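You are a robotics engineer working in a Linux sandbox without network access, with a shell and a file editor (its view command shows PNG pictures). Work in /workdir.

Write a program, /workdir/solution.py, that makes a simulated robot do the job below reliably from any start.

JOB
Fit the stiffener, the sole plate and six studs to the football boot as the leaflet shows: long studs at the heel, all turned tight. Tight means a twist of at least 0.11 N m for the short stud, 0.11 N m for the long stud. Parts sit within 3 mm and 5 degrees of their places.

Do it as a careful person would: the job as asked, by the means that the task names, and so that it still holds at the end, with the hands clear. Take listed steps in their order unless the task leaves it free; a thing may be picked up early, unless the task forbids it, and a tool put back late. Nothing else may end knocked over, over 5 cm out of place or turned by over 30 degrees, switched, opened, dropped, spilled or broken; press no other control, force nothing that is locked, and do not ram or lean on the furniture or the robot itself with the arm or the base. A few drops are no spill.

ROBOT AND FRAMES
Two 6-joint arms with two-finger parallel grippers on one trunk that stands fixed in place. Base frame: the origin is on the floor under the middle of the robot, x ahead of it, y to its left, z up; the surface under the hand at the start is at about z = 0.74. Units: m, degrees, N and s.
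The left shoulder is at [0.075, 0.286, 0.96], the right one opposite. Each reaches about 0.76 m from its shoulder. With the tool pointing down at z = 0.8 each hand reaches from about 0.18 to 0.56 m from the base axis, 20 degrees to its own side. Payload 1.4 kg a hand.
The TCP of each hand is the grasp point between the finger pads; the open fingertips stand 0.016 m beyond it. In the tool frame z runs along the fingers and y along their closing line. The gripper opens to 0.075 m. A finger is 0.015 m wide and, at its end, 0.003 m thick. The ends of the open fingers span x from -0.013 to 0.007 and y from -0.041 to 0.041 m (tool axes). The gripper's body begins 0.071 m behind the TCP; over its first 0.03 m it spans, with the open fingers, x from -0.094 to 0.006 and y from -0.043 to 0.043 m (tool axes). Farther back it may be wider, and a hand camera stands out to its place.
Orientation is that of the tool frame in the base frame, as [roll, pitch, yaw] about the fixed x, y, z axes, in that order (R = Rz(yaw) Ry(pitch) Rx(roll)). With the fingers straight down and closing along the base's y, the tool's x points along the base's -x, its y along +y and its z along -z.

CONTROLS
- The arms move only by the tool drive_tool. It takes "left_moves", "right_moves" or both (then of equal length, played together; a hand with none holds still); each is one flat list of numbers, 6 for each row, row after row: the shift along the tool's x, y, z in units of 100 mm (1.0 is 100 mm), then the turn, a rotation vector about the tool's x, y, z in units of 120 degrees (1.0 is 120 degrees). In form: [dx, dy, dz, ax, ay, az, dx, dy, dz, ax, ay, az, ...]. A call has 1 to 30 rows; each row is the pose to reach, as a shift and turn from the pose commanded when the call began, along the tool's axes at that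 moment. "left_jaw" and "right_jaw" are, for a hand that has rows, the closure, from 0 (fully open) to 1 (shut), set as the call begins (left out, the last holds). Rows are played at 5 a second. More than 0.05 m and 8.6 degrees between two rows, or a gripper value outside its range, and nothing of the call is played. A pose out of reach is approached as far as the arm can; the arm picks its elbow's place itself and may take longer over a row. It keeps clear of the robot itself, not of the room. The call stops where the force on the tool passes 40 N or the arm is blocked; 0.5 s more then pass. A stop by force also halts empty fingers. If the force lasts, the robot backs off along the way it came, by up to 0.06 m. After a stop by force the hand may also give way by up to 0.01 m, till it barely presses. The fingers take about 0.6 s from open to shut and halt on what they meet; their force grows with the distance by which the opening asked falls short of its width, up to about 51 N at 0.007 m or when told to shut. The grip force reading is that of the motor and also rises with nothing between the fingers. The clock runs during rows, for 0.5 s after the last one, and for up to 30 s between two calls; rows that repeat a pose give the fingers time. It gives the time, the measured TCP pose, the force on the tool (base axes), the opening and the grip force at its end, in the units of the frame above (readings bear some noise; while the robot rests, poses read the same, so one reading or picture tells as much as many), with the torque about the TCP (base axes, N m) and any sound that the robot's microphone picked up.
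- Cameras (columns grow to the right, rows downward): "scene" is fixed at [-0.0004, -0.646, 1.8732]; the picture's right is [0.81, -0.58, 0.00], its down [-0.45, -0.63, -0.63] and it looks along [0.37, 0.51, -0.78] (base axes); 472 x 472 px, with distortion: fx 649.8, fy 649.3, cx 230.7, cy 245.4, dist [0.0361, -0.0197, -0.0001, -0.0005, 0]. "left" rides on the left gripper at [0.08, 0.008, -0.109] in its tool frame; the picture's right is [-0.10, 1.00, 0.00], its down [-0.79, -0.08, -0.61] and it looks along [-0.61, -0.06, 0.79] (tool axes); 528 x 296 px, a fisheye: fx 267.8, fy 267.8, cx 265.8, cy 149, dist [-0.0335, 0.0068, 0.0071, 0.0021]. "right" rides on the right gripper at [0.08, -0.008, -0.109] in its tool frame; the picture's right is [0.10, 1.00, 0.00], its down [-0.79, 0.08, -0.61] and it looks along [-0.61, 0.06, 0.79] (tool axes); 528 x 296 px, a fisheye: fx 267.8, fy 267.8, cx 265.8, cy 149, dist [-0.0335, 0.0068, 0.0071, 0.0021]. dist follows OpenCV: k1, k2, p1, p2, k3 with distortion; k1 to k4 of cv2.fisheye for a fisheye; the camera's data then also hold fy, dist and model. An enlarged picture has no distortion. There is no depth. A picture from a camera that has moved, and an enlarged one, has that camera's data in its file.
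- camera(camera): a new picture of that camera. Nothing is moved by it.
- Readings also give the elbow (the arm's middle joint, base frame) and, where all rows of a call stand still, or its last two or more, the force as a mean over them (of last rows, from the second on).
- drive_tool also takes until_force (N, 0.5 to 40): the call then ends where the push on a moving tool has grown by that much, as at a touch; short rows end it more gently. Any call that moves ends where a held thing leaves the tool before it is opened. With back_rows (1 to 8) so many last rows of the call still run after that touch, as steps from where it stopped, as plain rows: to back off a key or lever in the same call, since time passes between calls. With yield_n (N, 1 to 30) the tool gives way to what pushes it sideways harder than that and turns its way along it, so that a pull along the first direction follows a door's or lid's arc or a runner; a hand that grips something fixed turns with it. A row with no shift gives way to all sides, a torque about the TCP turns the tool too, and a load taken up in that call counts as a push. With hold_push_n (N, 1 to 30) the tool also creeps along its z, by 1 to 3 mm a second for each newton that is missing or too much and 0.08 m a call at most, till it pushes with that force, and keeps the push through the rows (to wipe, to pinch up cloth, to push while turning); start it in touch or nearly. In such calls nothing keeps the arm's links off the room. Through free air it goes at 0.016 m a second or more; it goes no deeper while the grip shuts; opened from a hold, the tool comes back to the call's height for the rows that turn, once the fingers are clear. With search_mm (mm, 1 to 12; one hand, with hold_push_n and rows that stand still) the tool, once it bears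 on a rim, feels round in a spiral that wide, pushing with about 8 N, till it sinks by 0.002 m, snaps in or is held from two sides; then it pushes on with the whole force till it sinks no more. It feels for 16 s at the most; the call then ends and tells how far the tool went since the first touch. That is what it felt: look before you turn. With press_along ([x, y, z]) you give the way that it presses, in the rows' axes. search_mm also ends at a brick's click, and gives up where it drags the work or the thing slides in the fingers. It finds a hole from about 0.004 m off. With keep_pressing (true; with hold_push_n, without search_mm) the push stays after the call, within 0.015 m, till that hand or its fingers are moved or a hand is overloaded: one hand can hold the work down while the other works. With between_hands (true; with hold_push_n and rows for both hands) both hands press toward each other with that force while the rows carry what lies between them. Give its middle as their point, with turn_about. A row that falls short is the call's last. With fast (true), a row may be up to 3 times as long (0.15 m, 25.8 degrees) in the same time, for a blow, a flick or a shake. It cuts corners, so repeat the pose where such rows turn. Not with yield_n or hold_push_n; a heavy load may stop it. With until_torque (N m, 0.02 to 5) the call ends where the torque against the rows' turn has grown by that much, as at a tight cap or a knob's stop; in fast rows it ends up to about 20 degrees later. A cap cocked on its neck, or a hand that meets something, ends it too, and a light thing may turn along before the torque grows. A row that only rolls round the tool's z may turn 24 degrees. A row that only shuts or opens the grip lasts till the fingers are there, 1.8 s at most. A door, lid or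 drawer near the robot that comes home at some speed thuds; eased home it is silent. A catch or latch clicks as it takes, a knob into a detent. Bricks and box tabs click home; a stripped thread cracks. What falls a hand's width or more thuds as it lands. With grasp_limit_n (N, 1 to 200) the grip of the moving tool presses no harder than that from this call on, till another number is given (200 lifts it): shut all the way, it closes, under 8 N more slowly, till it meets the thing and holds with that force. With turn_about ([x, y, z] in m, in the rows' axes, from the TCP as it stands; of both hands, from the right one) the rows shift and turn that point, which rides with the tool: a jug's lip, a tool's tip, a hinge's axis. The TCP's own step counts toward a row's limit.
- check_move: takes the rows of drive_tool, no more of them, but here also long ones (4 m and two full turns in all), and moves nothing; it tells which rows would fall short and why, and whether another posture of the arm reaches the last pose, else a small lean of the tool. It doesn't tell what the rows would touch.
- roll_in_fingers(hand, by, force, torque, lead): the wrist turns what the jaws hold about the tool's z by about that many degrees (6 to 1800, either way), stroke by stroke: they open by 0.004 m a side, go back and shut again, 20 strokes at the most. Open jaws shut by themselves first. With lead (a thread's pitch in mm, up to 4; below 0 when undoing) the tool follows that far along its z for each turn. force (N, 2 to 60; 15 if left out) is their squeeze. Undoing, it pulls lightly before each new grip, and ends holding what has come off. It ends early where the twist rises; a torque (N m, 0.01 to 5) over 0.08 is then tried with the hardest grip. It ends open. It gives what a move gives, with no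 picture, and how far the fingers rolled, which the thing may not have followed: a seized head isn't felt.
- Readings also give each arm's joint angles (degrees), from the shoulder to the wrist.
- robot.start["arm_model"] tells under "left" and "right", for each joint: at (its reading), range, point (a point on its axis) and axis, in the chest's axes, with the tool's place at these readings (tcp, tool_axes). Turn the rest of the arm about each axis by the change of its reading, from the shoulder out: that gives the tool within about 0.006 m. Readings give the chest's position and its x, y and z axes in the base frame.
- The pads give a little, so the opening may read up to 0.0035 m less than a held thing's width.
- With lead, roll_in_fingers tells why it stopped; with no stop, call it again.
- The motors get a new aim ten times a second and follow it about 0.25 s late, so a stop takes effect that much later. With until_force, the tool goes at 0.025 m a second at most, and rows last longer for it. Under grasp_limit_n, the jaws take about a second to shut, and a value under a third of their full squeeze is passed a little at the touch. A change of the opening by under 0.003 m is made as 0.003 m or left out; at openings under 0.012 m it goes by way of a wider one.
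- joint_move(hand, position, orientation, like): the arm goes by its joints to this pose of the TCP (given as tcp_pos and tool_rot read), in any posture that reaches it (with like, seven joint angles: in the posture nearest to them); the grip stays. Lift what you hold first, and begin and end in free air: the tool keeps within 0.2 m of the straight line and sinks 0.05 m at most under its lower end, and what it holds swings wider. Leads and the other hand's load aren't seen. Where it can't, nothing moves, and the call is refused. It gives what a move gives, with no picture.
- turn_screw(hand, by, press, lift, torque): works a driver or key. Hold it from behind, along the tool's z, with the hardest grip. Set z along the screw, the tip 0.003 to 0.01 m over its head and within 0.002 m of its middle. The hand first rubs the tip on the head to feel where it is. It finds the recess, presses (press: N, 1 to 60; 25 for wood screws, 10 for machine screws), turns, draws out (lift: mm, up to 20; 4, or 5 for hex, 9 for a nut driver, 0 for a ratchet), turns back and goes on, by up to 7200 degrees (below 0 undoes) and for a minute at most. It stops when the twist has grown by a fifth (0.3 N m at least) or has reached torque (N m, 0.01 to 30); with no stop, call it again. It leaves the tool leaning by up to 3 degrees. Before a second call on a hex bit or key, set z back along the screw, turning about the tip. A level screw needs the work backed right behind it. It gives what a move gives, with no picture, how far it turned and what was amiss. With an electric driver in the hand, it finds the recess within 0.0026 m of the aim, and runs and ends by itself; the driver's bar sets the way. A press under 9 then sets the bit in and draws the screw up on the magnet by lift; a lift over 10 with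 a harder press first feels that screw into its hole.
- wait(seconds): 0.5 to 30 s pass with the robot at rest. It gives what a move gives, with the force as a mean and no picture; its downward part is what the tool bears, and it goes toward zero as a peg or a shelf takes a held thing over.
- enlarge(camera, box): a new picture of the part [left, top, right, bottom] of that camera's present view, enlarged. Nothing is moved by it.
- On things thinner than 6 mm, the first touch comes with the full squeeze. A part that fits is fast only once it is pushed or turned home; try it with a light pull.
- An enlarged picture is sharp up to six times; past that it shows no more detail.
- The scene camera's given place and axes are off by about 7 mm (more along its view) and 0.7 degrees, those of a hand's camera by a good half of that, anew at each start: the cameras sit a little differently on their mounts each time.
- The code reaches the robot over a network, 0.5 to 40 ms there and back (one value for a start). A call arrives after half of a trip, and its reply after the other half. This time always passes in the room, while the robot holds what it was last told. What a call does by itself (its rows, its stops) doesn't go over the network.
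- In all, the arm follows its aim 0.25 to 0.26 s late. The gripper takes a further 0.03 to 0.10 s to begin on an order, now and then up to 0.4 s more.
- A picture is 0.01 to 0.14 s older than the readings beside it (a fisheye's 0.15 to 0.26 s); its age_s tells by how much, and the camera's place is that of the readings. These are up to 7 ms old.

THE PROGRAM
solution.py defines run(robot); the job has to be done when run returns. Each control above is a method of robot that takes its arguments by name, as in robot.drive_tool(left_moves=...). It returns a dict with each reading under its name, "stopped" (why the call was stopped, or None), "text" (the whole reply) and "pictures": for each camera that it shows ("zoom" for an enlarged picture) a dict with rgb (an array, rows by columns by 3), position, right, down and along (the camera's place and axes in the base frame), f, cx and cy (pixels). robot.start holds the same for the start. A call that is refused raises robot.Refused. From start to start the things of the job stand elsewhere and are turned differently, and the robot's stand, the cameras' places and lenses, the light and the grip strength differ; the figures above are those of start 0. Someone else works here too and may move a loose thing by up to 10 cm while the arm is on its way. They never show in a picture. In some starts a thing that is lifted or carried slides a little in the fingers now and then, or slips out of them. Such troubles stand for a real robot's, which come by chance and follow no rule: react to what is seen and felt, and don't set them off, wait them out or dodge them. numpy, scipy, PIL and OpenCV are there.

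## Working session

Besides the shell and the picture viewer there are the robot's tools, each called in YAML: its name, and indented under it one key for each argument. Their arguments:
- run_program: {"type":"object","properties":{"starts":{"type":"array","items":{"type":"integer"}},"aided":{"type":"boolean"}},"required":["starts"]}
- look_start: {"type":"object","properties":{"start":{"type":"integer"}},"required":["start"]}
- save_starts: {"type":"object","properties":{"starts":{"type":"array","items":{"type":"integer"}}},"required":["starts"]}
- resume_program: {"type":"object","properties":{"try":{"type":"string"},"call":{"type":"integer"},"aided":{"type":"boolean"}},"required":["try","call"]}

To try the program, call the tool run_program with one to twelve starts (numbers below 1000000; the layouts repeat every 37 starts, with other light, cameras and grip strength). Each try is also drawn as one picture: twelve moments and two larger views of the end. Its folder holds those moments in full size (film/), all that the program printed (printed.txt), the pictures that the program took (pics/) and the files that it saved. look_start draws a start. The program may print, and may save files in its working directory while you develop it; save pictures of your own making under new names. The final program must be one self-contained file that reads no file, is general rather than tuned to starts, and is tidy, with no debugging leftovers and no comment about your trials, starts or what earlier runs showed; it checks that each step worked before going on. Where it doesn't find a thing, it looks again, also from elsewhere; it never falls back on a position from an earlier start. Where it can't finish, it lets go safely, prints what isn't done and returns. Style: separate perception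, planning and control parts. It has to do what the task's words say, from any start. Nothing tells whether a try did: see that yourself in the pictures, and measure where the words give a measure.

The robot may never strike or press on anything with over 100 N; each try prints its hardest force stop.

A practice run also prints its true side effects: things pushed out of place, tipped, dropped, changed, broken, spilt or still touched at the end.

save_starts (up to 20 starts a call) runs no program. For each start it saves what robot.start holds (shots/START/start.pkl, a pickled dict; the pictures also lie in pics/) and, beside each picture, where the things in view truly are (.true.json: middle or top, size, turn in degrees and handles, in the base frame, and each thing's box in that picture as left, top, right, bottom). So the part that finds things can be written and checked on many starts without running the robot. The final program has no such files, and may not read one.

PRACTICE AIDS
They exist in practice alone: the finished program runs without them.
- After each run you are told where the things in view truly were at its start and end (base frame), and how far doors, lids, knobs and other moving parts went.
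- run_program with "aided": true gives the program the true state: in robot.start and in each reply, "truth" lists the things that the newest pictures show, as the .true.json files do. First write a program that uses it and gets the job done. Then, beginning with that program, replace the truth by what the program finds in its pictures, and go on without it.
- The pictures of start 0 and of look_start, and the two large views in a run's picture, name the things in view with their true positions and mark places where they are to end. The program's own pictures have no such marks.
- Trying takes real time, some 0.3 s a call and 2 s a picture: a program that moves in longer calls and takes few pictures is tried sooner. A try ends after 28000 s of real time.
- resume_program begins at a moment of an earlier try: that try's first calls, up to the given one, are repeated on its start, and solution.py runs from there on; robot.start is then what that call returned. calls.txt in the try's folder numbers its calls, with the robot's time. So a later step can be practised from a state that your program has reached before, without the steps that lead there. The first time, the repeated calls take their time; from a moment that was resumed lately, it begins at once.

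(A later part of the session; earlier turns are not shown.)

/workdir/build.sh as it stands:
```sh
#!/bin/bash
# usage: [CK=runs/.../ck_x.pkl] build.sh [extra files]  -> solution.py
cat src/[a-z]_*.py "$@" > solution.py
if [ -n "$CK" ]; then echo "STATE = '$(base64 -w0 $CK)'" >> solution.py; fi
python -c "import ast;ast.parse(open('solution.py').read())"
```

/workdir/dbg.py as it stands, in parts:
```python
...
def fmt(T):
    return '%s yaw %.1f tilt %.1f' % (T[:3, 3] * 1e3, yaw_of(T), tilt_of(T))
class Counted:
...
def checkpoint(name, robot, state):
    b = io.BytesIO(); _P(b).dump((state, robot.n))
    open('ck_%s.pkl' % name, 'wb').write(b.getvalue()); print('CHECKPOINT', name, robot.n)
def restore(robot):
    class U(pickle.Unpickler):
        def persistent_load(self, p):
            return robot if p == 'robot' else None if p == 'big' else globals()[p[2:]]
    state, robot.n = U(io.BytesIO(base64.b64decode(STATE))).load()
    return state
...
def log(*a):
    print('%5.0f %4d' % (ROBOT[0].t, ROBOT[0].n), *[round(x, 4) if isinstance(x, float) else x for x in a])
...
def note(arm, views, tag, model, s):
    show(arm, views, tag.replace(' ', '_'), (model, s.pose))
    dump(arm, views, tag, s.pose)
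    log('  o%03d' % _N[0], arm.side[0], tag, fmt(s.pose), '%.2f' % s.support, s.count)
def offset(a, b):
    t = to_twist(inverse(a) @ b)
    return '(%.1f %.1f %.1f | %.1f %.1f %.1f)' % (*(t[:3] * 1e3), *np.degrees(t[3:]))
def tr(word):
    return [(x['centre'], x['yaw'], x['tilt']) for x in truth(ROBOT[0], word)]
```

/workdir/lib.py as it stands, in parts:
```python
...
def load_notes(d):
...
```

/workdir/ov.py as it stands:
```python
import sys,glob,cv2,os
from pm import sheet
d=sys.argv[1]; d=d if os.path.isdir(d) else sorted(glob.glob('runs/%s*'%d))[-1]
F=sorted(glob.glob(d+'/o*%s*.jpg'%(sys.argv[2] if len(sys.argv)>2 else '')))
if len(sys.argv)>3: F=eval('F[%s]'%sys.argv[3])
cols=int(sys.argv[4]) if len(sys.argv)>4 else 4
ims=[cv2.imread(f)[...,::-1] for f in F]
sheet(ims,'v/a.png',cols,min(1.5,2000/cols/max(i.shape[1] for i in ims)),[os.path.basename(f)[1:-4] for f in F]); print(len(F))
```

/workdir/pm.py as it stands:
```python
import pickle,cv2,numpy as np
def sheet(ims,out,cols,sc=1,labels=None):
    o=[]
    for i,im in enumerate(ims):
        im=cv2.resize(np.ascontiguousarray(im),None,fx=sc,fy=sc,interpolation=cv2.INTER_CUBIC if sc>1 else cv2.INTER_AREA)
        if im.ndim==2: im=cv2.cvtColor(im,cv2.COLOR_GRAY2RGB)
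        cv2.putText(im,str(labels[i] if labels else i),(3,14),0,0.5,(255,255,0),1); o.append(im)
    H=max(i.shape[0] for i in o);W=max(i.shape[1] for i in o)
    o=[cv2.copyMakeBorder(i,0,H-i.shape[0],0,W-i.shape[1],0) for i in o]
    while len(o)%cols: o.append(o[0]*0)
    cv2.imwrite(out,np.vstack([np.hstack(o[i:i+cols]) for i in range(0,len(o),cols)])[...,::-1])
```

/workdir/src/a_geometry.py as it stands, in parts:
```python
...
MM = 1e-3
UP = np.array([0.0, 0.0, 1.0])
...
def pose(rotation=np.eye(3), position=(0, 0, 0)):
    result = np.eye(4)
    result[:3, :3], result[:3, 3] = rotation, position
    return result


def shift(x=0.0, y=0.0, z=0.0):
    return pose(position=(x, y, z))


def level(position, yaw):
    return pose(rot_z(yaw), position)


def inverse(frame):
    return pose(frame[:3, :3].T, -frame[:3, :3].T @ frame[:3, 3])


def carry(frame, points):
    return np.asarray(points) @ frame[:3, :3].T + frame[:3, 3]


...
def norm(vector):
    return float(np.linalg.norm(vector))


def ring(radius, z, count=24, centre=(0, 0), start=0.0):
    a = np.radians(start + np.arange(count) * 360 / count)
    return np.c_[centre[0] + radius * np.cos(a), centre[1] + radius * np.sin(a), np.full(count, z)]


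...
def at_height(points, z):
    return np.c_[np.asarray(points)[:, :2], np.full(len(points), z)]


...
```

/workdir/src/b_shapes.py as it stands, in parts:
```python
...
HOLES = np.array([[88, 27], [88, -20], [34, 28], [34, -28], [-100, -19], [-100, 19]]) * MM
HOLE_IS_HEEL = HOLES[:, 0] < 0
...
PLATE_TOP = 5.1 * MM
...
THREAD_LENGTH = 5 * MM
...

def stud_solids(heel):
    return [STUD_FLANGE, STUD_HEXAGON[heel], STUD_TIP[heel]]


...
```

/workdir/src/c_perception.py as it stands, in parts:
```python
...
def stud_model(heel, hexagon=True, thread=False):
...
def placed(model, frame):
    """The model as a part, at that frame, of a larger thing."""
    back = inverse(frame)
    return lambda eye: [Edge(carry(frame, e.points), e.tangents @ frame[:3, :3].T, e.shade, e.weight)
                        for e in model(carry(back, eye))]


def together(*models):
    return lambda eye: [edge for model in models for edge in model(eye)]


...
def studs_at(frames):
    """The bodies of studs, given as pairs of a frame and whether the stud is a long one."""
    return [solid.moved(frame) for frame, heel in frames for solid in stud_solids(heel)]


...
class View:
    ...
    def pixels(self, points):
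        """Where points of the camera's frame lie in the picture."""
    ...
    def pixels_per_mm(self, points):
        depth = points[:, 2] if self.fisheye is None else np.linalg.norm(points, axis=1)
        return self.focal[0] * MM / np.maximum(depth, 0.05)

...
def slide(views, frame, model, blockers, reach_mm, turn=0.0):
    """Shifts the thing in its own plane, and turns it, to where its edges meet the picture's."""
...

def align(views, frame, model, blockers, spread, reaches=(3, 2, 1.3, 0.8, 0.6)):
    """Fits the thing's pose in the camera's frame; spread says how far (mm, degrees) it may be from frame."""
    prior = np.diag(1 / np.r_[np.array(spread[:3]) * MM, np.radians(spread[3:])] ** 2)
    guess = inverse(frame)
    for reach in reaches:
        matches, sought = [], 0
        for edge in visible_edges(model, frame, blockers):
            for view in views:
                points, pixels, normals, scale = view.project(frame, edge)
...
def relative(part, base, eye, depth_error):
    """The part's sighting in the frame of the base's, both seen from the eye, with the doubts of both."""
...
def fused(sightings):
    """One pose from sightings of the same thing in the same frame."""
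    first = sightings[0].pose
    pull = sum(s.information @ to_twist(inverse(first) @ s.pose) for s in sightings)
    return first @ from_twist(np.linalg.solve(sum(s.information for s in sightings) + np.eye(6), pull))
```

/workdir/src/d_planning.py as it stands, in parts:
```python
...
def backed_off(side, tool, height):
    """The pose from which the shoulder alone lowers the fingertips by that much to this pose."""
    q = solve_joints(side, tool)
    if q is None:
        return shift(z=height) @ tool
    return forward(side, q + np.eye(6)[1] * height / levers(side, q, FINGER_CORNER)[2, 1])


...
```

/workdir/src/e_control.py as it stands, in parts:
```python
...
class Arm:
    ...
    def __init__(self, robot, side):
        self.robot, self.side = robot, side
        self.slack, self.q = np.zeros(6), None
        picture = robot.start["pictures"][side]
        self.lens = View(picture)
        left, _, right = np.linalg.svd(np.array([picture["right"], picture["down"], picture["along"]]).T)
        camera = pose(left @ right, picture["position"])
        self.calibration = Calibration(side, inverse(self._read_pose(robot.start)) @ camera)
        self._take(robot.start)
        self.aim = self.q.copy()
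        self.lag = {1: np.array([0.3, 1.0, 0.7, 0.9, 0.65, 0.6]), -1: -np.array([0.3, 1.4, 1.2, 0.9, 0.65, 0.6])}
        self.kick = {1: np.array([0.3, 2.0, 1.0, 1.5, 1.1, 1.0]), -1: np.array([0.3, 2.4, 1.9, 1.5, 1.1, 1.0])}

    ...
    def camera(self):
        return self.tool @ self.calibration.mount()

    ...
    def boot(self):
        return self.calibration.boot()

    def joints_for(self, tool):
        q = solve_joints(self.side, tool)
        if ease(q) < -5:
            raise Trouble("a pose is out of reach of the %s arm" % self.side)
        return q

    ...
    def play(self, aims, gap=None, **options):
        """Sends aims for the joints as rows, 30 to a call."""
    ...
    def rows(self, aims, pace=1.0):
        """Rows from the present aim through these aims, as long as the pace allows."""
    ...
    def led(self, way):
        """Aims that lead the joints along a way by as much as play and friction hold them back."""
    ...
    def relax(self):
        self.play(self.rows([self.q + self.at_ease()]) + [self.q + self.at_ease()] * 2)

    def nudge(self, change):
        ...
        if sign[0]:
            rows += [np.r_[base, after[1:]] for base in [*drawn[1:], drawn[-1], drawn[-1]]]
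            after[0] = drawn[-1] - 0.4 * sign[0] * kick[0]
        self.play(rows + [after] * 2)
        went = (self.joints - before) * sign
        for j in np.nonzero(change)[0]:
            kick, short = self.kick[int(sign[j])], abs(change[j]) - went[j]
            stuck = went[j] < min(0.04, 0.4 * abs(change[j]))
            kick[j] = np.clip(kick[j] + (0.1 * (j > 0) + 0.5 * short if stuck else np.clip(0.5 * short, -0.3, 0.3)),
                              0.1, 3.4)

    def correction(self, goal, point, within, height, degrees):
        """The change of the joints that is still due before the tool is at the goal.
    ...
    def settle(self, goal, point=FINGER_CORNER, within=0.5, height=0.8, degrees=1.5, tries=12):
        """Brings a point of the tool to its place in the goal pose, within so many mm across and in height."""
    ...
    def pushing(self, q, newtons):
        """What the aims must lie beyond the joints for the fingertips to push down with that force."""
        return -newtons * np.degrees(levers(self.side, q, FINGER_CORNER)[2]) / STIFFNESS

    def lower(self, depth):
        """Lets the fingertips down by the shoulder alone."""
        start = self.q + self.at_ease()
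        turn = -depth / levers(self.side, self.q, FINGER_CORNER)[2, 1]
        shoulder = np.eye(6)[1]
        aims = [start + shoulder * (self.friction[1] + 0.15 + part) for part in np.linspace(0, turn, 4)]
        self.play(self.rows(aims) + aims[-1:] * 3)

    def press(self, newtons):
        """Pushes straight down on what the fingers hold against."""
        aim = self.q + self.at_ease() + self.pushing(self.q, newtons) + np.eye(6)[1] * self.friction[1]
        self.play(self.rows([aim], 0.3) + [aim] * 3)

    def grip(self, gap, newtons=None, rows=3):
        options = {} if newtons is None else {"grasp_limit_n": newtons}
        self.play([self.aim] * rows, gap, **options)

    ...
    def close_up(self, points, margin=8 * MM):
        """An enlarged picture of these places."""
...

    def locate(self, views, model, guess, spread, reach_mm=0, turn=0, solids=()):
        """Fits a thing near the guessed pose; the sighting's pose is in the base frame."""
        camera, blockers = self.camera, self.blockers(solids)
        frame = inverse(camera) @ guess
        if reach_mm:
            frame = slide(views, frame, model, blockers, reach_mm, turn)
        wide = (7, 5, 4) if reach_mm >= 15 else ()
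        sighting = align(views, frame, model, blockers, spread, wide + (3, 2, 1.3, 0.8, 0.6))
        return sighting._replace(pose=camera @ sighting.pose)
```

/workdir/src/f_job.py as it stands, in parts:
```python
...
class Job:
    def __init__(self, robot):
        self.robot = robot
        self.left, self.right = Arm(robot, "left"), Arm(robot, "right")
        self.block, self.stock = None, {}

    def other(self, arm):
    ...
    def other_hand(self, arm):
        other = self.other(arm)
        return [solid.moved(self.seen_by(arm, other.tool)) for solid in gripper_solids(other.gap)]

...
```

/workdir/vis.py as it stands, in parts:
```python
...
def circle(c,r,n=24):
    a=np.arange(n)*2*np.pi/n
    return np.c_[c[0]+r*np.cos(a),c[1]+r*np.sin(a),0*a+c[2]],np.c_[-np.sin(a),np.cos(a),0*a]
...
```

```bash
cd /workdir && head -20 runs/023_start1/printed.txt
```

```text
    0  298 [[-8.93  0.55  1.9   1.51 -2.93 -0.79]
 [-3.82 -1.37 -4.71 -3.73 -1.32 -0.44]
 [ 0.   -9.36 -6.48 -2.21  0.15  0.01]]
  313  300 0 0.1 dq [ 0.23  0.01 -0.08  0.01 -0.02 -0.01] asked [-0.89 -0.38  0.  ] model [-0.54 -0.09 -0.03] vision [0.05 0.01 0.  ] kick 0.32
  315  302 0 0.1 dq [ 0.05  0.01 -0.01 -0.01  0.01  0.  ] asked [-0.89 -0.38  0.  ] model [-0.34 -0.11 -0.04] vision [0.02 0.02 0.01] kick 0.35
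  317  304 0 0.1 dq [ 0.   -0.03  0.04 -0.05  0.1   0.  ] asked [-0.89 -0.38  0.  ] model [-0.22 -0.11  0.06] vision [-0.  0.  0.] kick 0.41
  319  306 0 0.1 dq [ 0.09  0.01  0.04 -0.06 -0.   -0.  ] asked [-0.89 -0.38  0.  ] model [-0.88 -0.35 -0.18] vision [-0.53 -0.22 -0.02] kick 0.41
  322  308 0 -0.1 dq [-0.29 -0.02 -0.    0.01 -0.1   0.  ] asked [ 0.89  0.38 -0.  ] model [0.03 0.04 0.15] vision [-0.02  0.    0.01] kick 0.35
  324  310 0 -0.1 dq [-0.04 -0.02  0.03 -0.01 -0.01 -0.  ] asked [ 0.89  0.38 -0.  ] model [ 0.29  0.01 -0.01] vision [ 0.02 -0.01 -0.01] kick 0.38
  326  312 0 -0.1 dq [0. 0. 0. 0. 0. 0.] asked [ 0.89  0.38 -0.  ] model [-0.08 -0.03  0.  ] vision [-0.    0.01 -0.  ] kick 0.44
  328  314 0 0.2 dq [ 0.39 -0.01  0.02  0.02 -0.   -0.  ] asked [-1.79 -0.76  0.  ] model [-0.69 -0.4  -0.07] vision [-0.41 -0.15  0.01] kick 0.47
  331  316 0 -0.2 dq [-0.42 -0.02 -0.    0.01 -0.01 -0.1 ] asked [ 1.79  0.76 -0.  ] model [1.11 0.54 0.22] vision [0.8  0.33 0.01] kick 0.48
  333  318 0 0.1 dq [ 0.39  0.04 -0.04 -0.01 -0.07  0.01] asked [-0.89 -0.38  0.  ] model [-0.93 -0.29 -0.09] vision [-0.49 -0.21 -0.01] kick 0.47
  336  320 0 -0.1 dq [-0.31  0.02 -0.06  0.12 -0.   -0.  ] asked [ 0.89  0.38 -0.  ] model [ 0.16 -0.03  0.05] vision [-0.    0.02  0.  ] kick 0.52
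  338  322 0 -0.3 dq [-0.24  0.03 -0.02 -0.03 -0.01  0.1 ] asked [ 2.68  1.14 -0.  ] model [ 2.02  0.93 -0.15] vision [2.18 0.94 0.  ] kick 0.55
  340  324 0 0.1 dq [ 0.34 -0.07  0.12 -0.09  0.11  0.  ] asked [-0.89 -0.38  0.  ] model [-0.17 -0.23  0.04] vision [-0.52 -0.23  0.01] kick 0.50
  342  326 0 0.1 dq [ 0.17  0.01 -0.01 -0.02 -0.01 -0.  ] asked [-0.89 -0.38  0.  ] model [-1.57 -0.55  0.01] vision [-1.46 -0.62 -0.02] kick 0.46
  344  328 3 0.2 dq [ 0.01  0.03 -0.06  0.37  0.    0.  ] asked [ 0.3  -0.75 -0.44] model [ 0.35 -1.04 -0.56] vision [ 0.44 -1.03 -0.58] kick 1.52
  345  330 3 0.2 dq [-0.    0.04 -0.03  0.36 -0.   -0.  ] asked [ 0.3  -0.75 -0.44] model [ 0.5  -1.21 -0.88] vision [ 0.48 -1.22 -0.73] kick 1.45
  346  332 3 -0.2 dq [-0.   -0.02  0.03 -0.06 -0.    0.  ] asked [-0.3   0.75  0.44] model [ 0.01 -0.02  0.02] vision [-0.04  0.11  0.08] kick 1.40
```

```bash
cd /workdir && cat > t3.py <<'EOF'
from lib import *
from pm import sheet
N=load_notes('021')
ims=[]
for n in N:
    if n['tag']=='boot':
        v=n['views'][1]
        for h in HOLES[:4]:
            p=v.pixels(carry(n['local'],[[*h,PLATE_TOP]]))[0]; s=v.pixels_per_mm(carry(n['local'],[[*h,PLATE_TOP]]))[0]
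            k=480/(24*s)
            M=np.array([[k,0,240-k*p[0]],[0,k,160-k*p[1]]])
            im=cv2.warpAffine(v.rgb,M,(480,320),flags=cv2.INTER_CUBIC).clip(0,255).astype(np.uint8)
            for r,z,c in ((11,5.1,(0,255,0)),(5.3,5.1,(0,255,255)),(3.55,4.36,(255,0,0)),(2.7,4.36,(0,0,255))):
                for q in v.pixels(carry(n['local'],ring(r*MM,z*MM,24,h))): cv2.circle(im,tuple(int(x) for x in (M@[*q,1]).round()),1,c,-1)
            ims.append(im[::-1,::-1])
sheet(ims,'v/a.png',4)
EOF
python t3.py
```

```text
(no output)
```

View /workdir/v/a.png

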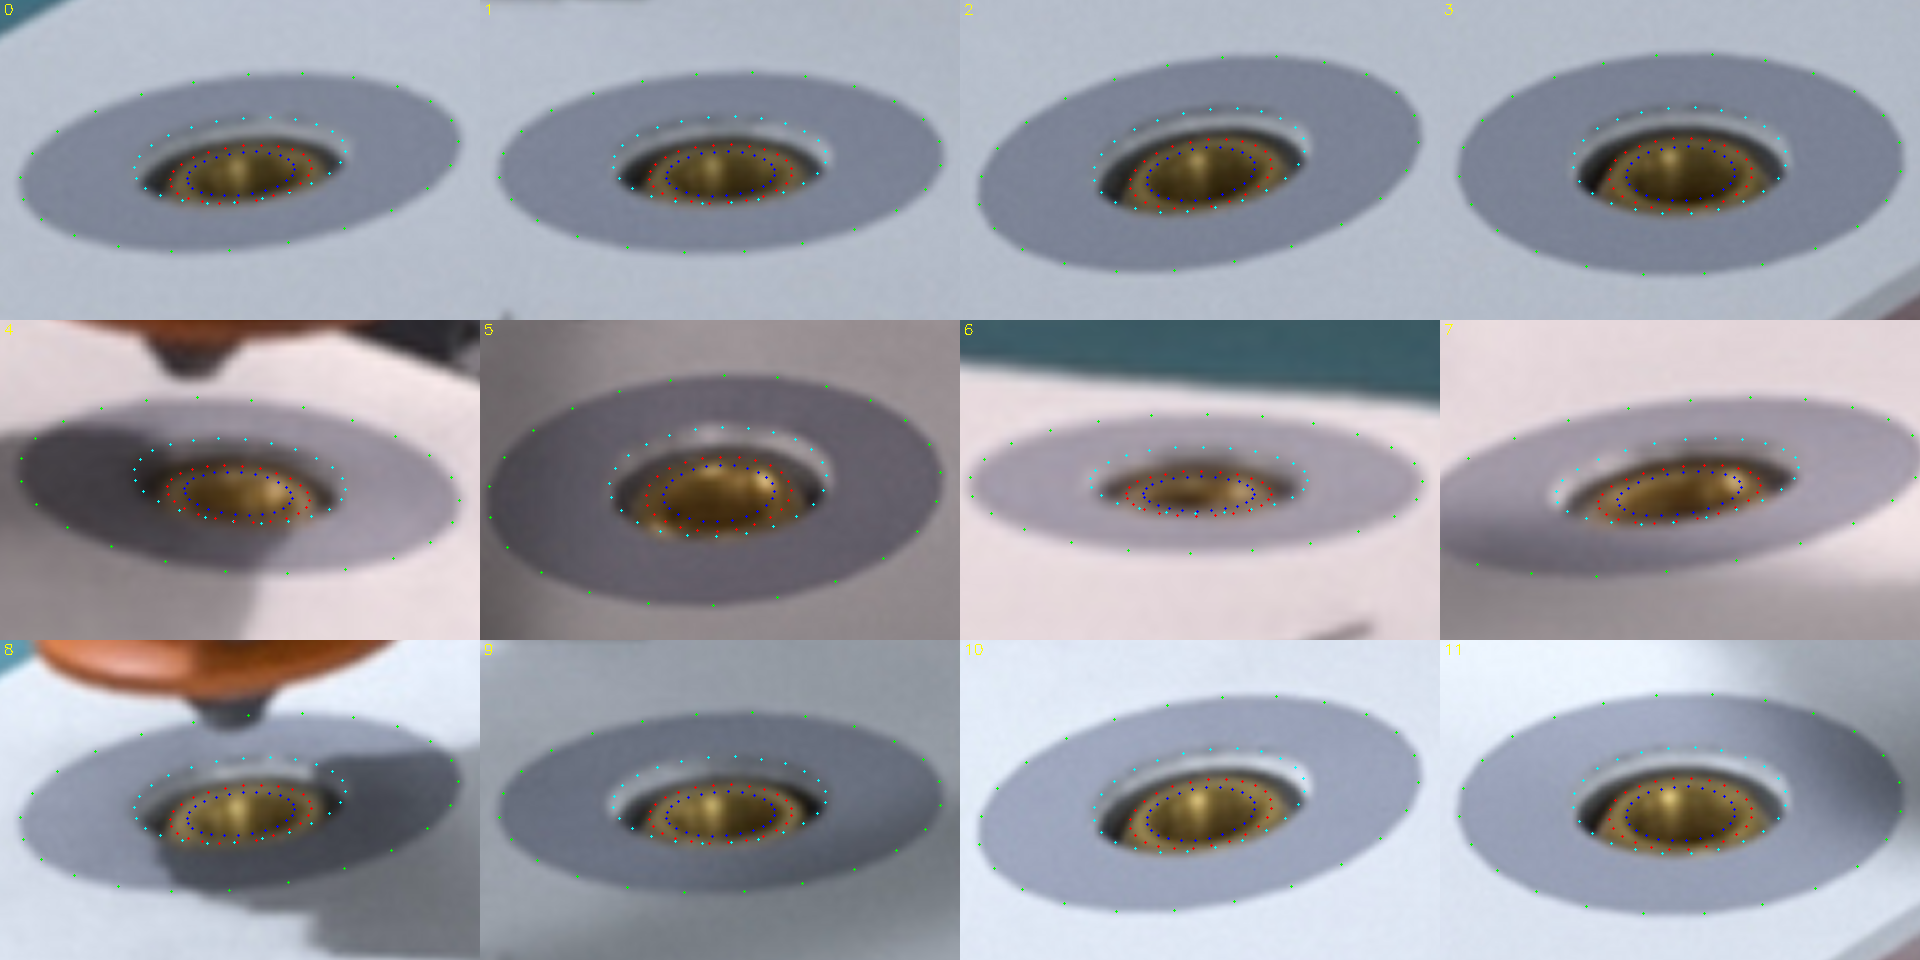

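```bash
cd /workdir && python - <<'EOF'
def sub(f,a,b,n=1):
    s=open(f).read(); assert a in s,(f,a); open(f,'w').write(s.replace(a,b) if n==0 else s.replace(a,b,n))
sub('src/e_control.py','np.array([0.3, 2.0, 1.0, 1.5, 1.1, 1.0]), -1: np.array([0.3, 2.4,','np.array([0.42, 2.0, 1.0, 1.5, 1.1, 1.0]), -1: np.array([0.42, 2.3,')
sub('src/e_control.py','(0.1 * (j > 0) + 0.5 * short if stuck','((0.1 if j else 0.03) + 0.5 * short if stuck')
sub('src/f_job.py','''        self.block, self.stock = None, {}
''','''        self.block, self.stock, self.fitted = None, {}, []
''')
open('src/f_job.py','a').write('''
    def sight_stud(self, arm, hole, guess, reach_mm=3, spread=(2, 2, 2, 1.5, 1.5, 4)):
        """Where a stud is on the boot, as this camera sees it beside the plate's washers."""
        heel = HOLE_IS_HEEL[hole]
        near = HOLES[HOLE_IS_HEEL == heel]
        hidden = self.other_hand(arm) + studs_at([(arm.boot @ stud_seat(k), HOLE_IS_HEEL[k]) for k in self.fitted])
        views = [arm.close_up(carry(arm.boot, np.vstack([at_height(near, PLATE_TOP), guess[:3, 3] + 6 * MM * UP])), 15 * MM)]
        plate = arm.locate(views, plate_model, arm.boot, (2, 2, 2, 0.4, 0.4, 0.4), 3, 0,
                           hidden + studs_at([(arm.boot @ guess, heel)]))
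        stud = arm.locate(views, stud_model(heel, thread=True), plate.pose @ guess, spread, reach_mm, 0, hidden)
        note(arm, views, "stud", together(stud_model(heel), placed(plate_model, inverse(stud.pose) @ plate.pose)), stud)
        log("      plate %.2f %d" % (plate.support, plate.count), offset(stud_seat(hole), inverse(plate.pose) @ stud.pose))
        return relative(stud, plate, arm.camera[:3, 3], 0.015)
''')
sub('src/b_shapes.py','''def stud_solids(heel):''','''def stud_seat(hole):
    return shift(*HOLES[hole], PLATE_TOP)


def stud_solids(heel):''')
EOF
cat > exp9.py <<'EOF'

def run(robot):
    robot = Counted(robot); job = restore(robot); a, l = job.right, job.left; job.fitted = []
    for arm in (a, l): arm.kick[1][0] = arm.kick[-1][0] = .42
    hole = 0; seat = stud_seat(hole); held = job.held
    guess = lambda: inverse(a.boot) @ a.tool @ held
    def look(tag):
        where = fused([job.sight_stud(arm, hole, guess()) for arm in (a, l)])
        log(tag, offset(seat, where), 'model', offset(seat, guess()), 'lag', a.aim - a.q, 'gap', a.gap)
        return where
    tip = np.array([0, 0, -THREAD_LENGTH])
    for k in range(6):
        where = look('hover')
        miss = carry(seat, [0, 0, -.0007]) - carry(where, tip)
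        goal = backed_off('right', shift(*(a.boot[:3, :3] @ miss)) @ a.tool, .004)
        if not a.correction(goal, carry(held, tip), .35, 1.5, 3).any(): break
        a.settle(goal, carry(held, tip), .25, 1.0, 3)
    checkpoint('aligned', robot, job)
    a.lower(-miss[2] + .003); look('lowered')
    a.press(3); look('3N')
    a.press(6); look('6N')
    log(tr('short'))
    checkpoint('pressed', robot, job)
EOF
CK=runs/021_start1/ck_hover.pkl ./build.sh dbg.py exp9.py
```

```text
(no output)
```

resume_program:
  try: "runs/021_start1"
  call: 297

```text
start 1: the program ran to its end; ended at 356 s after 35 calls; force stops 0; side effects: boot stud1 is still touched; picture: runs/024_start1/film.png
truly, at the start (base frame, m): stiffener middle [0.495, 0.224, 0.746], turned -111.0 degrees; sole plate middle [0.362, 0.278, 0.746], turned -75.0 degrees; short stud middle [0.51, -0.268, 0.763], turned -97.0 degrees; short stud middle [0.499, -0.367, 0.763], turned -97.0 degrees; short stud middle [0.56, -0.274, 0.763], turned -97.0 degrees; short stud middle [0.554, -0.323, 0.763], turned -97.0 degrees; long stud middle [0.505, -0.317, 0.765], turned -97.0 degrees; long stud middle [0.548, -0.373, 0.765], turned -97.0 degrees
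truly, at the end (base frame, m): stiffener middle [0.531, 0.031, 0.869], turned -90.0 degrees; sole plate middle [0.531, 0.0, 0.871], turned -90.0 degrees; short stud middle [0.51, -0.268, 0.763], turned -97.0 degrees; short stud middle [0.557, -0.088, 0.879], turned -60.0 degrees; short stud middle [0.56, -0.274, 0.763], turned -97.0 degrees; short stud middle [0.554, -0.323, 0.763], turned -97.0 degrees; long stud middle [0.504, -0.317, 0.765], turned -97.0 degrees; long stud middle [0.548, -0.373, 0.765], turned -97.0 degrees; leaflet middle [0.81, -0.075, 0.873], turned -101.0 degrees; stud block middle [0.529, -0.32, 0.749], turned -97.0 degrees
0
  323  306       plate 0.89 154 (-1.4 3.6 6.7 | 0.7 -0.5 -120.2)
  323  307   o004 l stud [559.52 -90.85 874.39] yaw 150.7 tilt 1.2 1.00 28
  323  307       plate 0.91 126 (4.3 1.8 6.6 | 1.2 0.1 -119.6)
  323  307 hover (0.6 0.6 8.0 | 1.1 0.0 -119.9) model (0.2 1.2 6.5 | -0.0 -0.2 -120.3) lag [-0.33 -0.18 -0.1  -0.11  0.27 -0.35] gap 0.0132
  345  318   o005 r stud [574.72 -77.95 872.2 ] yaw 150.4 tilt 0.8 0.50 18
  345  318       plate 0.90 154 (-2.1 4.3 6.5 | 0.7 -0.4 -120.0)
  345  319   o006 l stud [559.24 -89.73 874.79] yaw 150.5 tilt 1.1 1.00 28
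  345  319       plate 0.91 127 (3.1 1.5 7.0 | 1.1 0.2 -119.8)
  345  319 hover (0.4 0.6 8.1 | 1.1 0.1 -120.0) model (-0.6 1.2 6.7 | -0.1 -0.1 -120.2) lag [-0.34 -0.21 -0.06 -0.09 -0.09 -0.29] gap 0.0132
  350  322   o007 r stud [574.65 -77.12 872.52] yaw 150.5 tilt 0.7 0.50 18
  350  322       plate 0.90 155 (-2.9 4.3 6.8 | 0.7 -0.2 -119.9)
  350  323   o008 l stud [559.3  -88.77 875.06] yaw 150.8 tilt 1.0 1.00 28
  350  323       plate 0.92 127 (2.2 1.6 7.3 | 1.1 0.3 -119.5)
  350  323 hover (-0.4 0.7 8.3 | 1.0 0.3 -119.7) model (-1.5 1.3 7.0 | -0.1 0.0 -120.1) lag [-0.31 -0.24 -0.01 -0.11 -0.12 -0.33] gap 0.0132
CHECKPOINT aligned 323
  352  325   o009 r stud [573.7  -77.54 867.15] yaw 150.0 tilt 0.4 0.65 24
  352  325       plate 0.88 146 (-2.2 3.4 1.4 | 0.3 1.0 -120.5)
  352  326   o010 l stud [558.2  -88.9  869.98] yaw 150.2 tilt 1.4 1.00 28
  352  326       plate 0.92 123 (2.3 0.6 2.2 | 1.4 -0.1 -120.2)
  352  326 lowered (0.2 -0.2 3.0 | 0.6 0.3 -120.7) model (-1.0 0.4 2.1 | -0.2 -0.7 -120.2) lag [-0.19  1.22 -0.03 -0.17 -0.14 -0.43] gap 0.0132
  354  328   o011 r stud [573.44 -77.54 867.24] yaw 149.9 tilt 0.4 0.65 24
  354  328       plate 0.90 148 (-2.1 3.3 1.5 | 0.0 1.0 -120.5)
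  354  329   o012 l stud [558.26 -89.07 869.9 ] yaw 150.1 tilt 1.3 1.00 28
  354  329       plate 0.92 123 (2.5 0.6 2.1 | 1.3 -0.1 -120.3)
  354  329 3N (0.2 -0.2 3.0 | 0.5 0.3 -120.7) model (-1.2 0.3 2.1 | -0.4 -0.6 -120.4) lag [-0.15  2.01  0.6   1.91 -0.15  0.01] gap 0.0132
  356  331   o013 r stud [573.55 -77.77 867.29] yaw 149.5 tilt 0.4 0.65 24
  356  331       plate 0.90 147 (-2.2 3.3 1.5 | -0.0 1.0 -121.0)
  356  332   o014 l stud [558.38 -89.19 869.77] yaw 149.8 tilt 1.2 1.00 28
  356  332       plate 0.91 123 (2.6 0.7 2.1 | 1.1 -0.1 -120.6)
  356  332 6N (0.2 -0.2 3.0 | 0.3 0.3 -121.1) model (-0.9 0.4 2.2 | -0.6 -0.6 -120.5) lag [-0.1   3.07  1.48  3.74 -0.2   0.13] gap 0.0132
  356  332 []
CHECKPOINT pressed 332
```

```bash
cd /workdir && head -8 runs/024_start1/printed.txt; python ov.py 024 "" "0:12" 4
```

```text
    0  298   o001 r stud [570.14 -79.07 875.89] yaw 151.2 tilt 1.1 0.83 35
    0  298       plate 0.92 167 (-2.5 -0.8 10.1 | 0.7 -0.6 -119.0)
    0  299   o002 l stud [557.66 -86.21 877.01] yaw 150.1 tilt 0.9 1.00 30
    0  299       plate 0.93 131 (-0.5 -0.0 9.3 | 0.9 1.0 -120.2)
    0  299 hover (-2.5 -0.8 10.2 | 0.9 0.6 -119.4) model (-2.2 0.1 9.3 | 0.0 0.0 -120.2) lag [-0.4   0.93  0.45  0.54  0.21 -0.32] gap 0.0132
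  323  306   o003 r stud [574.08 -79.19 872.31] yaw 150.2 tilt 1.0 0.57 20
  323  306       plate 0.89 154 (-1.4 3.6 6.7 | 0.7 -0.5 -120.2)
  323  307   o004 l stud [559.52 -90.85 874.39] yaw 150.7 tilt 1.2 1.00 28
12
```

View /workdir/v/a.png

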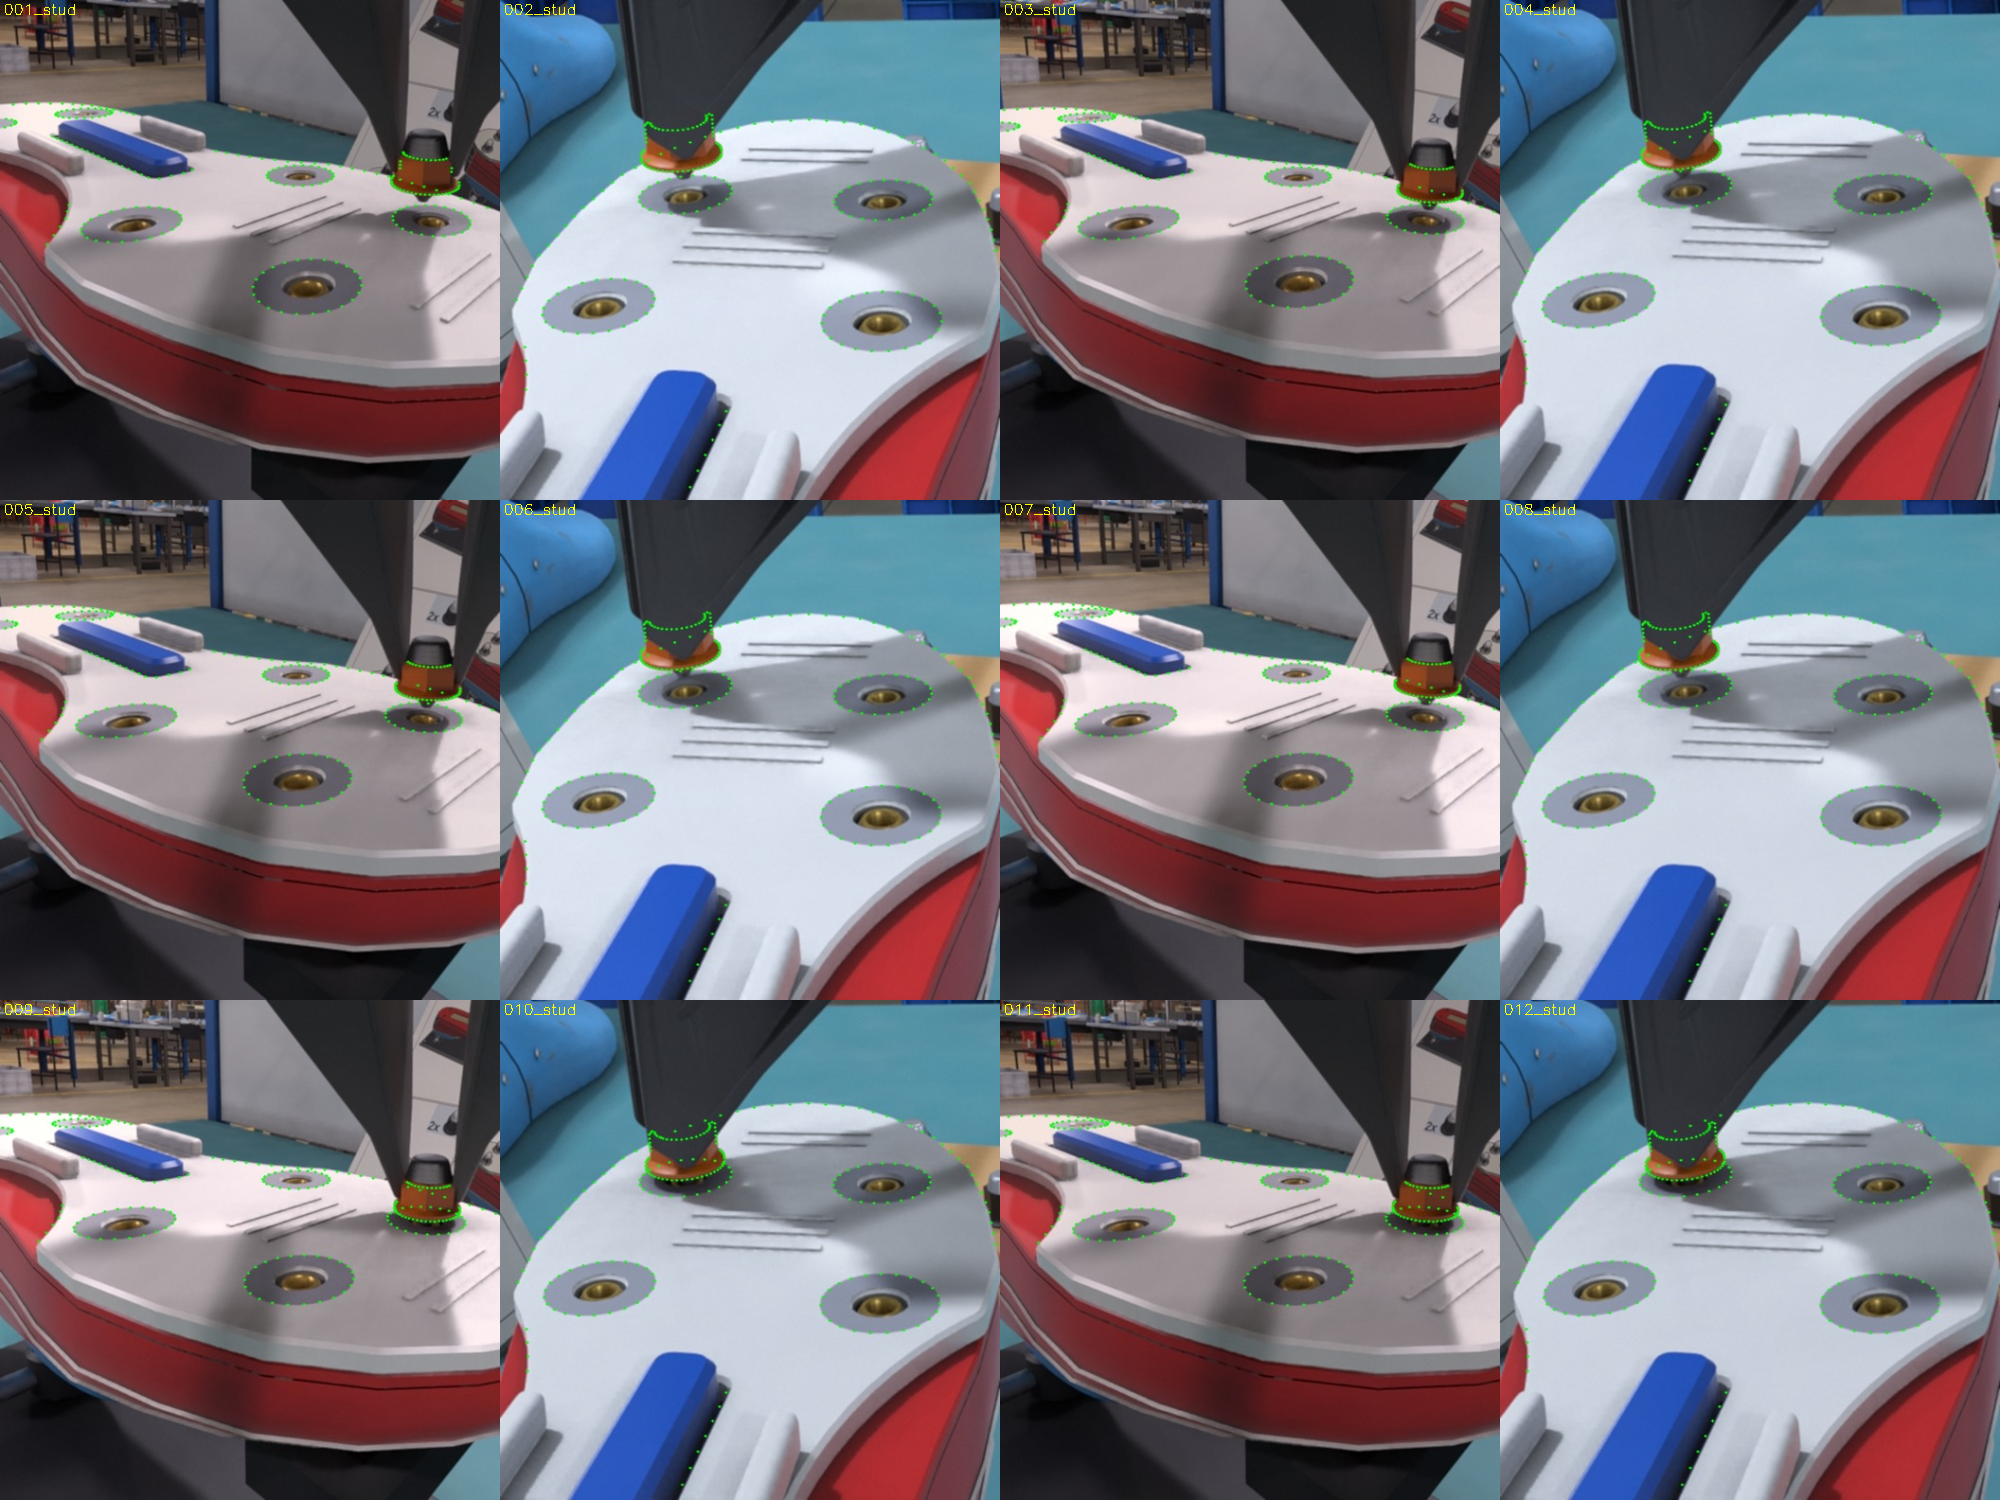

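```bash
cd /workdir && python - <<'EOF'
def sub(f,a,b,n=1):
    s=open(f).read(); assert a in s,(f,a); open(f,'w').write(s.replace(a,b) if n==0 else s.replace(a,b,n))
sub('src/e_control.py','''    def locate(self, views, model, guess, spread, reach_mm=0, turn=0, solids=()):
        """Fits a thing near the guessed pose; the sighting's pose is in the base frame."""
        camera, blockers = self.camera, self.blockers(solids)
        frame = inverse(camera) @ guess
        if reach_mm:
            frame = slide(views, frame, model, blockers, reach_mm, turn)
''','''    def locate(self, views, model, guess, spread, reach_mm=0, turn=0, solids=(), flat=True):
        """Fits a thing near the guessed pose; the sighting's pose is in the base frame.

        It is first sought in its own plane if it is flat, else across the line of sight.
        """
        camera, blockers = self.camera, self.blockers(solids)
        frame = inverse(camera) @ guess
        if reach_mm:
            frame = (slide(views, frame, model, blockers, reach_mm, turn) if flat
                     else slide_across(views, frame, model, blockers, reach_mm))
''')
sub('src/c_perception.py','''def align(views''','''def slide_across(views, frame, model, blockers, reach_mm):
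    """Shifts the thing across the line of sight to where its edges meet the picture's."""
    ahead = frame[:3, 3] / norm(frame[:3, 3])
    right = np.cross([0, 1, 0], ahead) / norm(np.cross([0, 1, 0], ahead))
    facing = pose(np.array([right, np.cross(ahead, right), ahead]).T, frame[:3, 3])
    within = inverse(facing) @ frame
    return slide(views, facing, placed(model, within), blockers, reach_mm) @ within


def align(views''')
sub('src/f_job.py','''plate.pose @ guess, spread, reach_mm, 0, hidden)''','''plate.pose @ guess, spread, reach_mm, 0, hidden, False)''')
sub('src/f_job.py','''spread=(2, 2, 2, 1.5, 1.5, 4)''','''spread=(1, 1, 1, 1.5, 1.5, 4)''')
sub('src/f_job.py','''arm.camera[:3, 3], 0.015)''','''arm.camera[:3, 3], 0.03)''')
sub('src/e_control.py','''    def grip(self, gap''','''    def swing(self, tool, place, angles, newtons=0.0, pace=1.0, wait=0, gap=None, **options):
        """Takes the hand through that pose turned by these angles about the upright through the place."""
        way = [self.joints_for(level(place, angle) @ shift(*-place) @ tool) for angle in angles]
        aims = [aim + self.pushing(q, newtons) for aim, q in zip(self.led(way), way)]
        self.play([self.aim] * wait + self.rows(aims, pace) + aims[-1:] * 2, gap, **options)

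    def grip(self, gap''')
EOF
cat > exp9.py <<'EOF'

def run(robot):
    robot = Counted(robot); job = restore(robot); a, l = job.right, job.left
    hole = 0; seat = stud_seat(hole); held = job.held
    guess = lambda: inverse(a.boot) @ a.tool @ held
    def look(tag, g=None):
        where = fused([job.sight_stud(arm, hole, guess() if g is None else g, 2) for arm in (a, l)])
        log(tag, fmt(inverse(seat) @ where), 'model', fmt(inverse(seat) @ guess()), 'lag', a.aim - a.q, 'gap', a.gap, [x for x in tr('short') if x[0][2] > .8], [s for s in a.reply['text'].split('\n') if 'sound' in s or 'hear' in s])
        return where
    tool = a.tool; place = (tool @ held)[:3, 3]
    look('start')
    last = 0
    for to in (20, 38, 10, -20, -40, -60):
        a.swing(tool, place, np.linspace(last, to, 6)[1:], 4, .7); last = to
        where = look('turn %d' % to)
    checkpoint('turned', robot, job)
    a.relax(); look('relaxed')
    a.grip(.03); look('open', where)
    checkpoint('open', robot, job)
EOF
CK=runs/024_start1/ck_pressed.pkl ./build.sh dbg.py exp9.py
```

```text
(no output)
```

resume_program:
  try: "runs/024_start1"
  call: 332
  aided: true

```text
start 1: the program ran to its end; ended at 373 s after 26 calls; force stops 0; side effects: none; picture: runs/025_start1/film.png
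truly, at the start (base frame, m): stiffener middle [0.495, 0.224, 0.746], turned -111.0 degrees; sole plate middle [0.362, 0.278, 0.746], turned -75.0 degrees; short stud middle [0.51, -0.268, 0.763], turned -97.0 degrees; short stud middle [0.499, -0.367, 0.763], turned -97.0 degrees; short stud middle [0.56, -0.274, 0.763], turned -97.0 degrees; short stud middle [0.554, -0.323, 0.763], turned -97.0 degrees; long stud middle [0.505, -0.317, 0.765], turned -97.0 degrees; long stud middle [0.548, -0.373, 0.765], turned -97.0 degrees
truly, at the end (base frame, m): stiffener middle [0.531, 0.031, 0.869], turned -90.0 degrees; sole plate middle [0.531, 0.0, 0.871], turned -90.0 degrees; short stud middle [0.51, -0.268, 0.763], turned -97.0 degrees; short stud middle [0.557, -0.088, 0.878], turned -153.0 degrees; short stud middle [0.56, -0.274, 0.763], turned -97.0 degrees; short stud middle [0.554, -0.323, 0.763], turned -97.0 degrees; long stud middle [0.504, -0.317, 0.765], turned -97.0 degrees; long stud middle [0.548, -0.373, 0.765], turned -97.0 degrees; leaflet middle [0.81, -0.075, 0.873], turned -101.0 degrees; stud block middle [0.529, -0.32, 0.749], turned -97.0 degrees
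110.1 tilt 0.8 lag [ 0.3   0.11  1.68  2.   -1.79  0.74] gap 0.0153 [([0.557, -0.088, 0.879], -82.0, 0)] []
  366  345   o009 r stud [572.93 -79.31 867.23] yaw 128.0 tilt 0.7 0.55 33
  366  345       plate 1.00 125 (-0.6 2.6 1.9 | -0.2 1.6 -142.4)
  366  346   o010 l stud [557.7  -87.04 870.51] yaw 128.9 tilt 1.1 0.90 27
  366  346       plate 0.92 123 (0.4 0.1 2.8 | 0.7 -0.6 -141.4)
  366  346 turn -20 [ 0.08 -0.04  2.81] yaw -141.9 tilt 0.1 model [-1.05  2.47  1.64] yaw -140.2 tilt 0.7 lag [ 0.28  2.09  0.4   3.9  -0.64  0.84] gap 0.0153 [([0.557, -0.088, 0.879], -112.0, 0)] []
  368  348   o011 r stud [572.48 -80.57 867.52] yaw 108.3 tilt 0.7 0.68 40
  368  348       plate 0.95 105 (0.3 2.3 2.0 | 0.7 1.7 -162.1)
  368  349   o012 l stud [557.81 -87.85 870.14] yaw 108.9 tilt 1.0 0.63 22
  368  349       plate 0.92 123 (1.2 0.2 2.4 | 0.7 -0.4 -161.5)
  368  349 turn -40 [ 0.02 -0.17  2.85] yaw -161.7 tilt 0.5 model [0.12 2.6  1.75] yaw -160.2 tilt 0.6 lag [0.33 2.26 0.06 3.7  0.03 1.08] gap 0.0153 [([0.557, -0.088, 0.878], -132.0, 0)] []
  370  351   o013 r stud [572.88 -81.91 866.84] yaw 89.9 tilt 0.6 0.53 31
  370  351       plate 0.98 114 (1.6 2.7 1.6 | -0.4 -1.9 179.6)
  370  352   o014 l stud [558.13 -88.79 869.69] yaw 92.3 tilt 1.1 0.76 29
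  370  352       plate 0.92 122 (2.1 0.5 2.0 | 0.9 -0.4 -178.1)
  370  352 turn -60 [0.3  0.   2.65] yaw -179.0 tilt 0.5 model [1.11 2.65 1.31] yaw 179.9 tilt 0.8 lag [ 0.43  2.47 -0.46  3.28  0.49  1.32] gap 0.0153 [([0.557, -0.088, 0.878], -152.0, 0)] []
CHECKPOINT turned 352
  372  354   o015 r stud [572.64 -81.89 866.65] yaw 90.1 tilt 0.6 0.53 31
  372  354       plate 0.99 115 (1.6 2.6 1.7 | -0.3 -2.0 179.7)
  372  355   o016 l stud [558.13 -88.73 869.68] yaw 91.9 tilt 1.2 0.75 27
  372  355       plate 0.92 122 (2.1 0.5 2.0 | 0.8 -0.8 -178.5)
  372  355 relaxed [0.32 0.   2.65] yaw -179.3 tilt 0.4 model [1.06 2.5  1.1 ] yaw 179.5 tilt 0.7 lag [ 0.04 -0.27  0.13 -0.22 -0.08 -0.02] gap 0.0153 [([0.557, -0.088, 0.878], -153.0, 0)] []
  373  357   o017 r stud [570.5  -80.81 867.87] yaw 91.2 tilt 0.6 0.52 33
  373  357       plate 0.97 113 (0.5 0.3 2.7 | 0.4 1.9 -179.2)
  373  358   o018 l stud [557.67 -87.38 870.36] yaw 96.1 tilt 1.0 0.76 42
  373  358       plate 0.91 119 (0.6 0.0 2.7 | 1.0 1.1 -174.2)
  373  358 open [ 0.35 -0.01  2.79] yaw -175.9 tilt 0.9 model [0.83 3.14 1.44] yaw 179.5 tilt 0.8 lag [ 0.1  -0.23  0.1  -0.02 -0.07 -0.02] gap 0.0304 [([0.557, -0.088, 0.878], -153.0, 0)] []
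CHECKPOINT open 358
```

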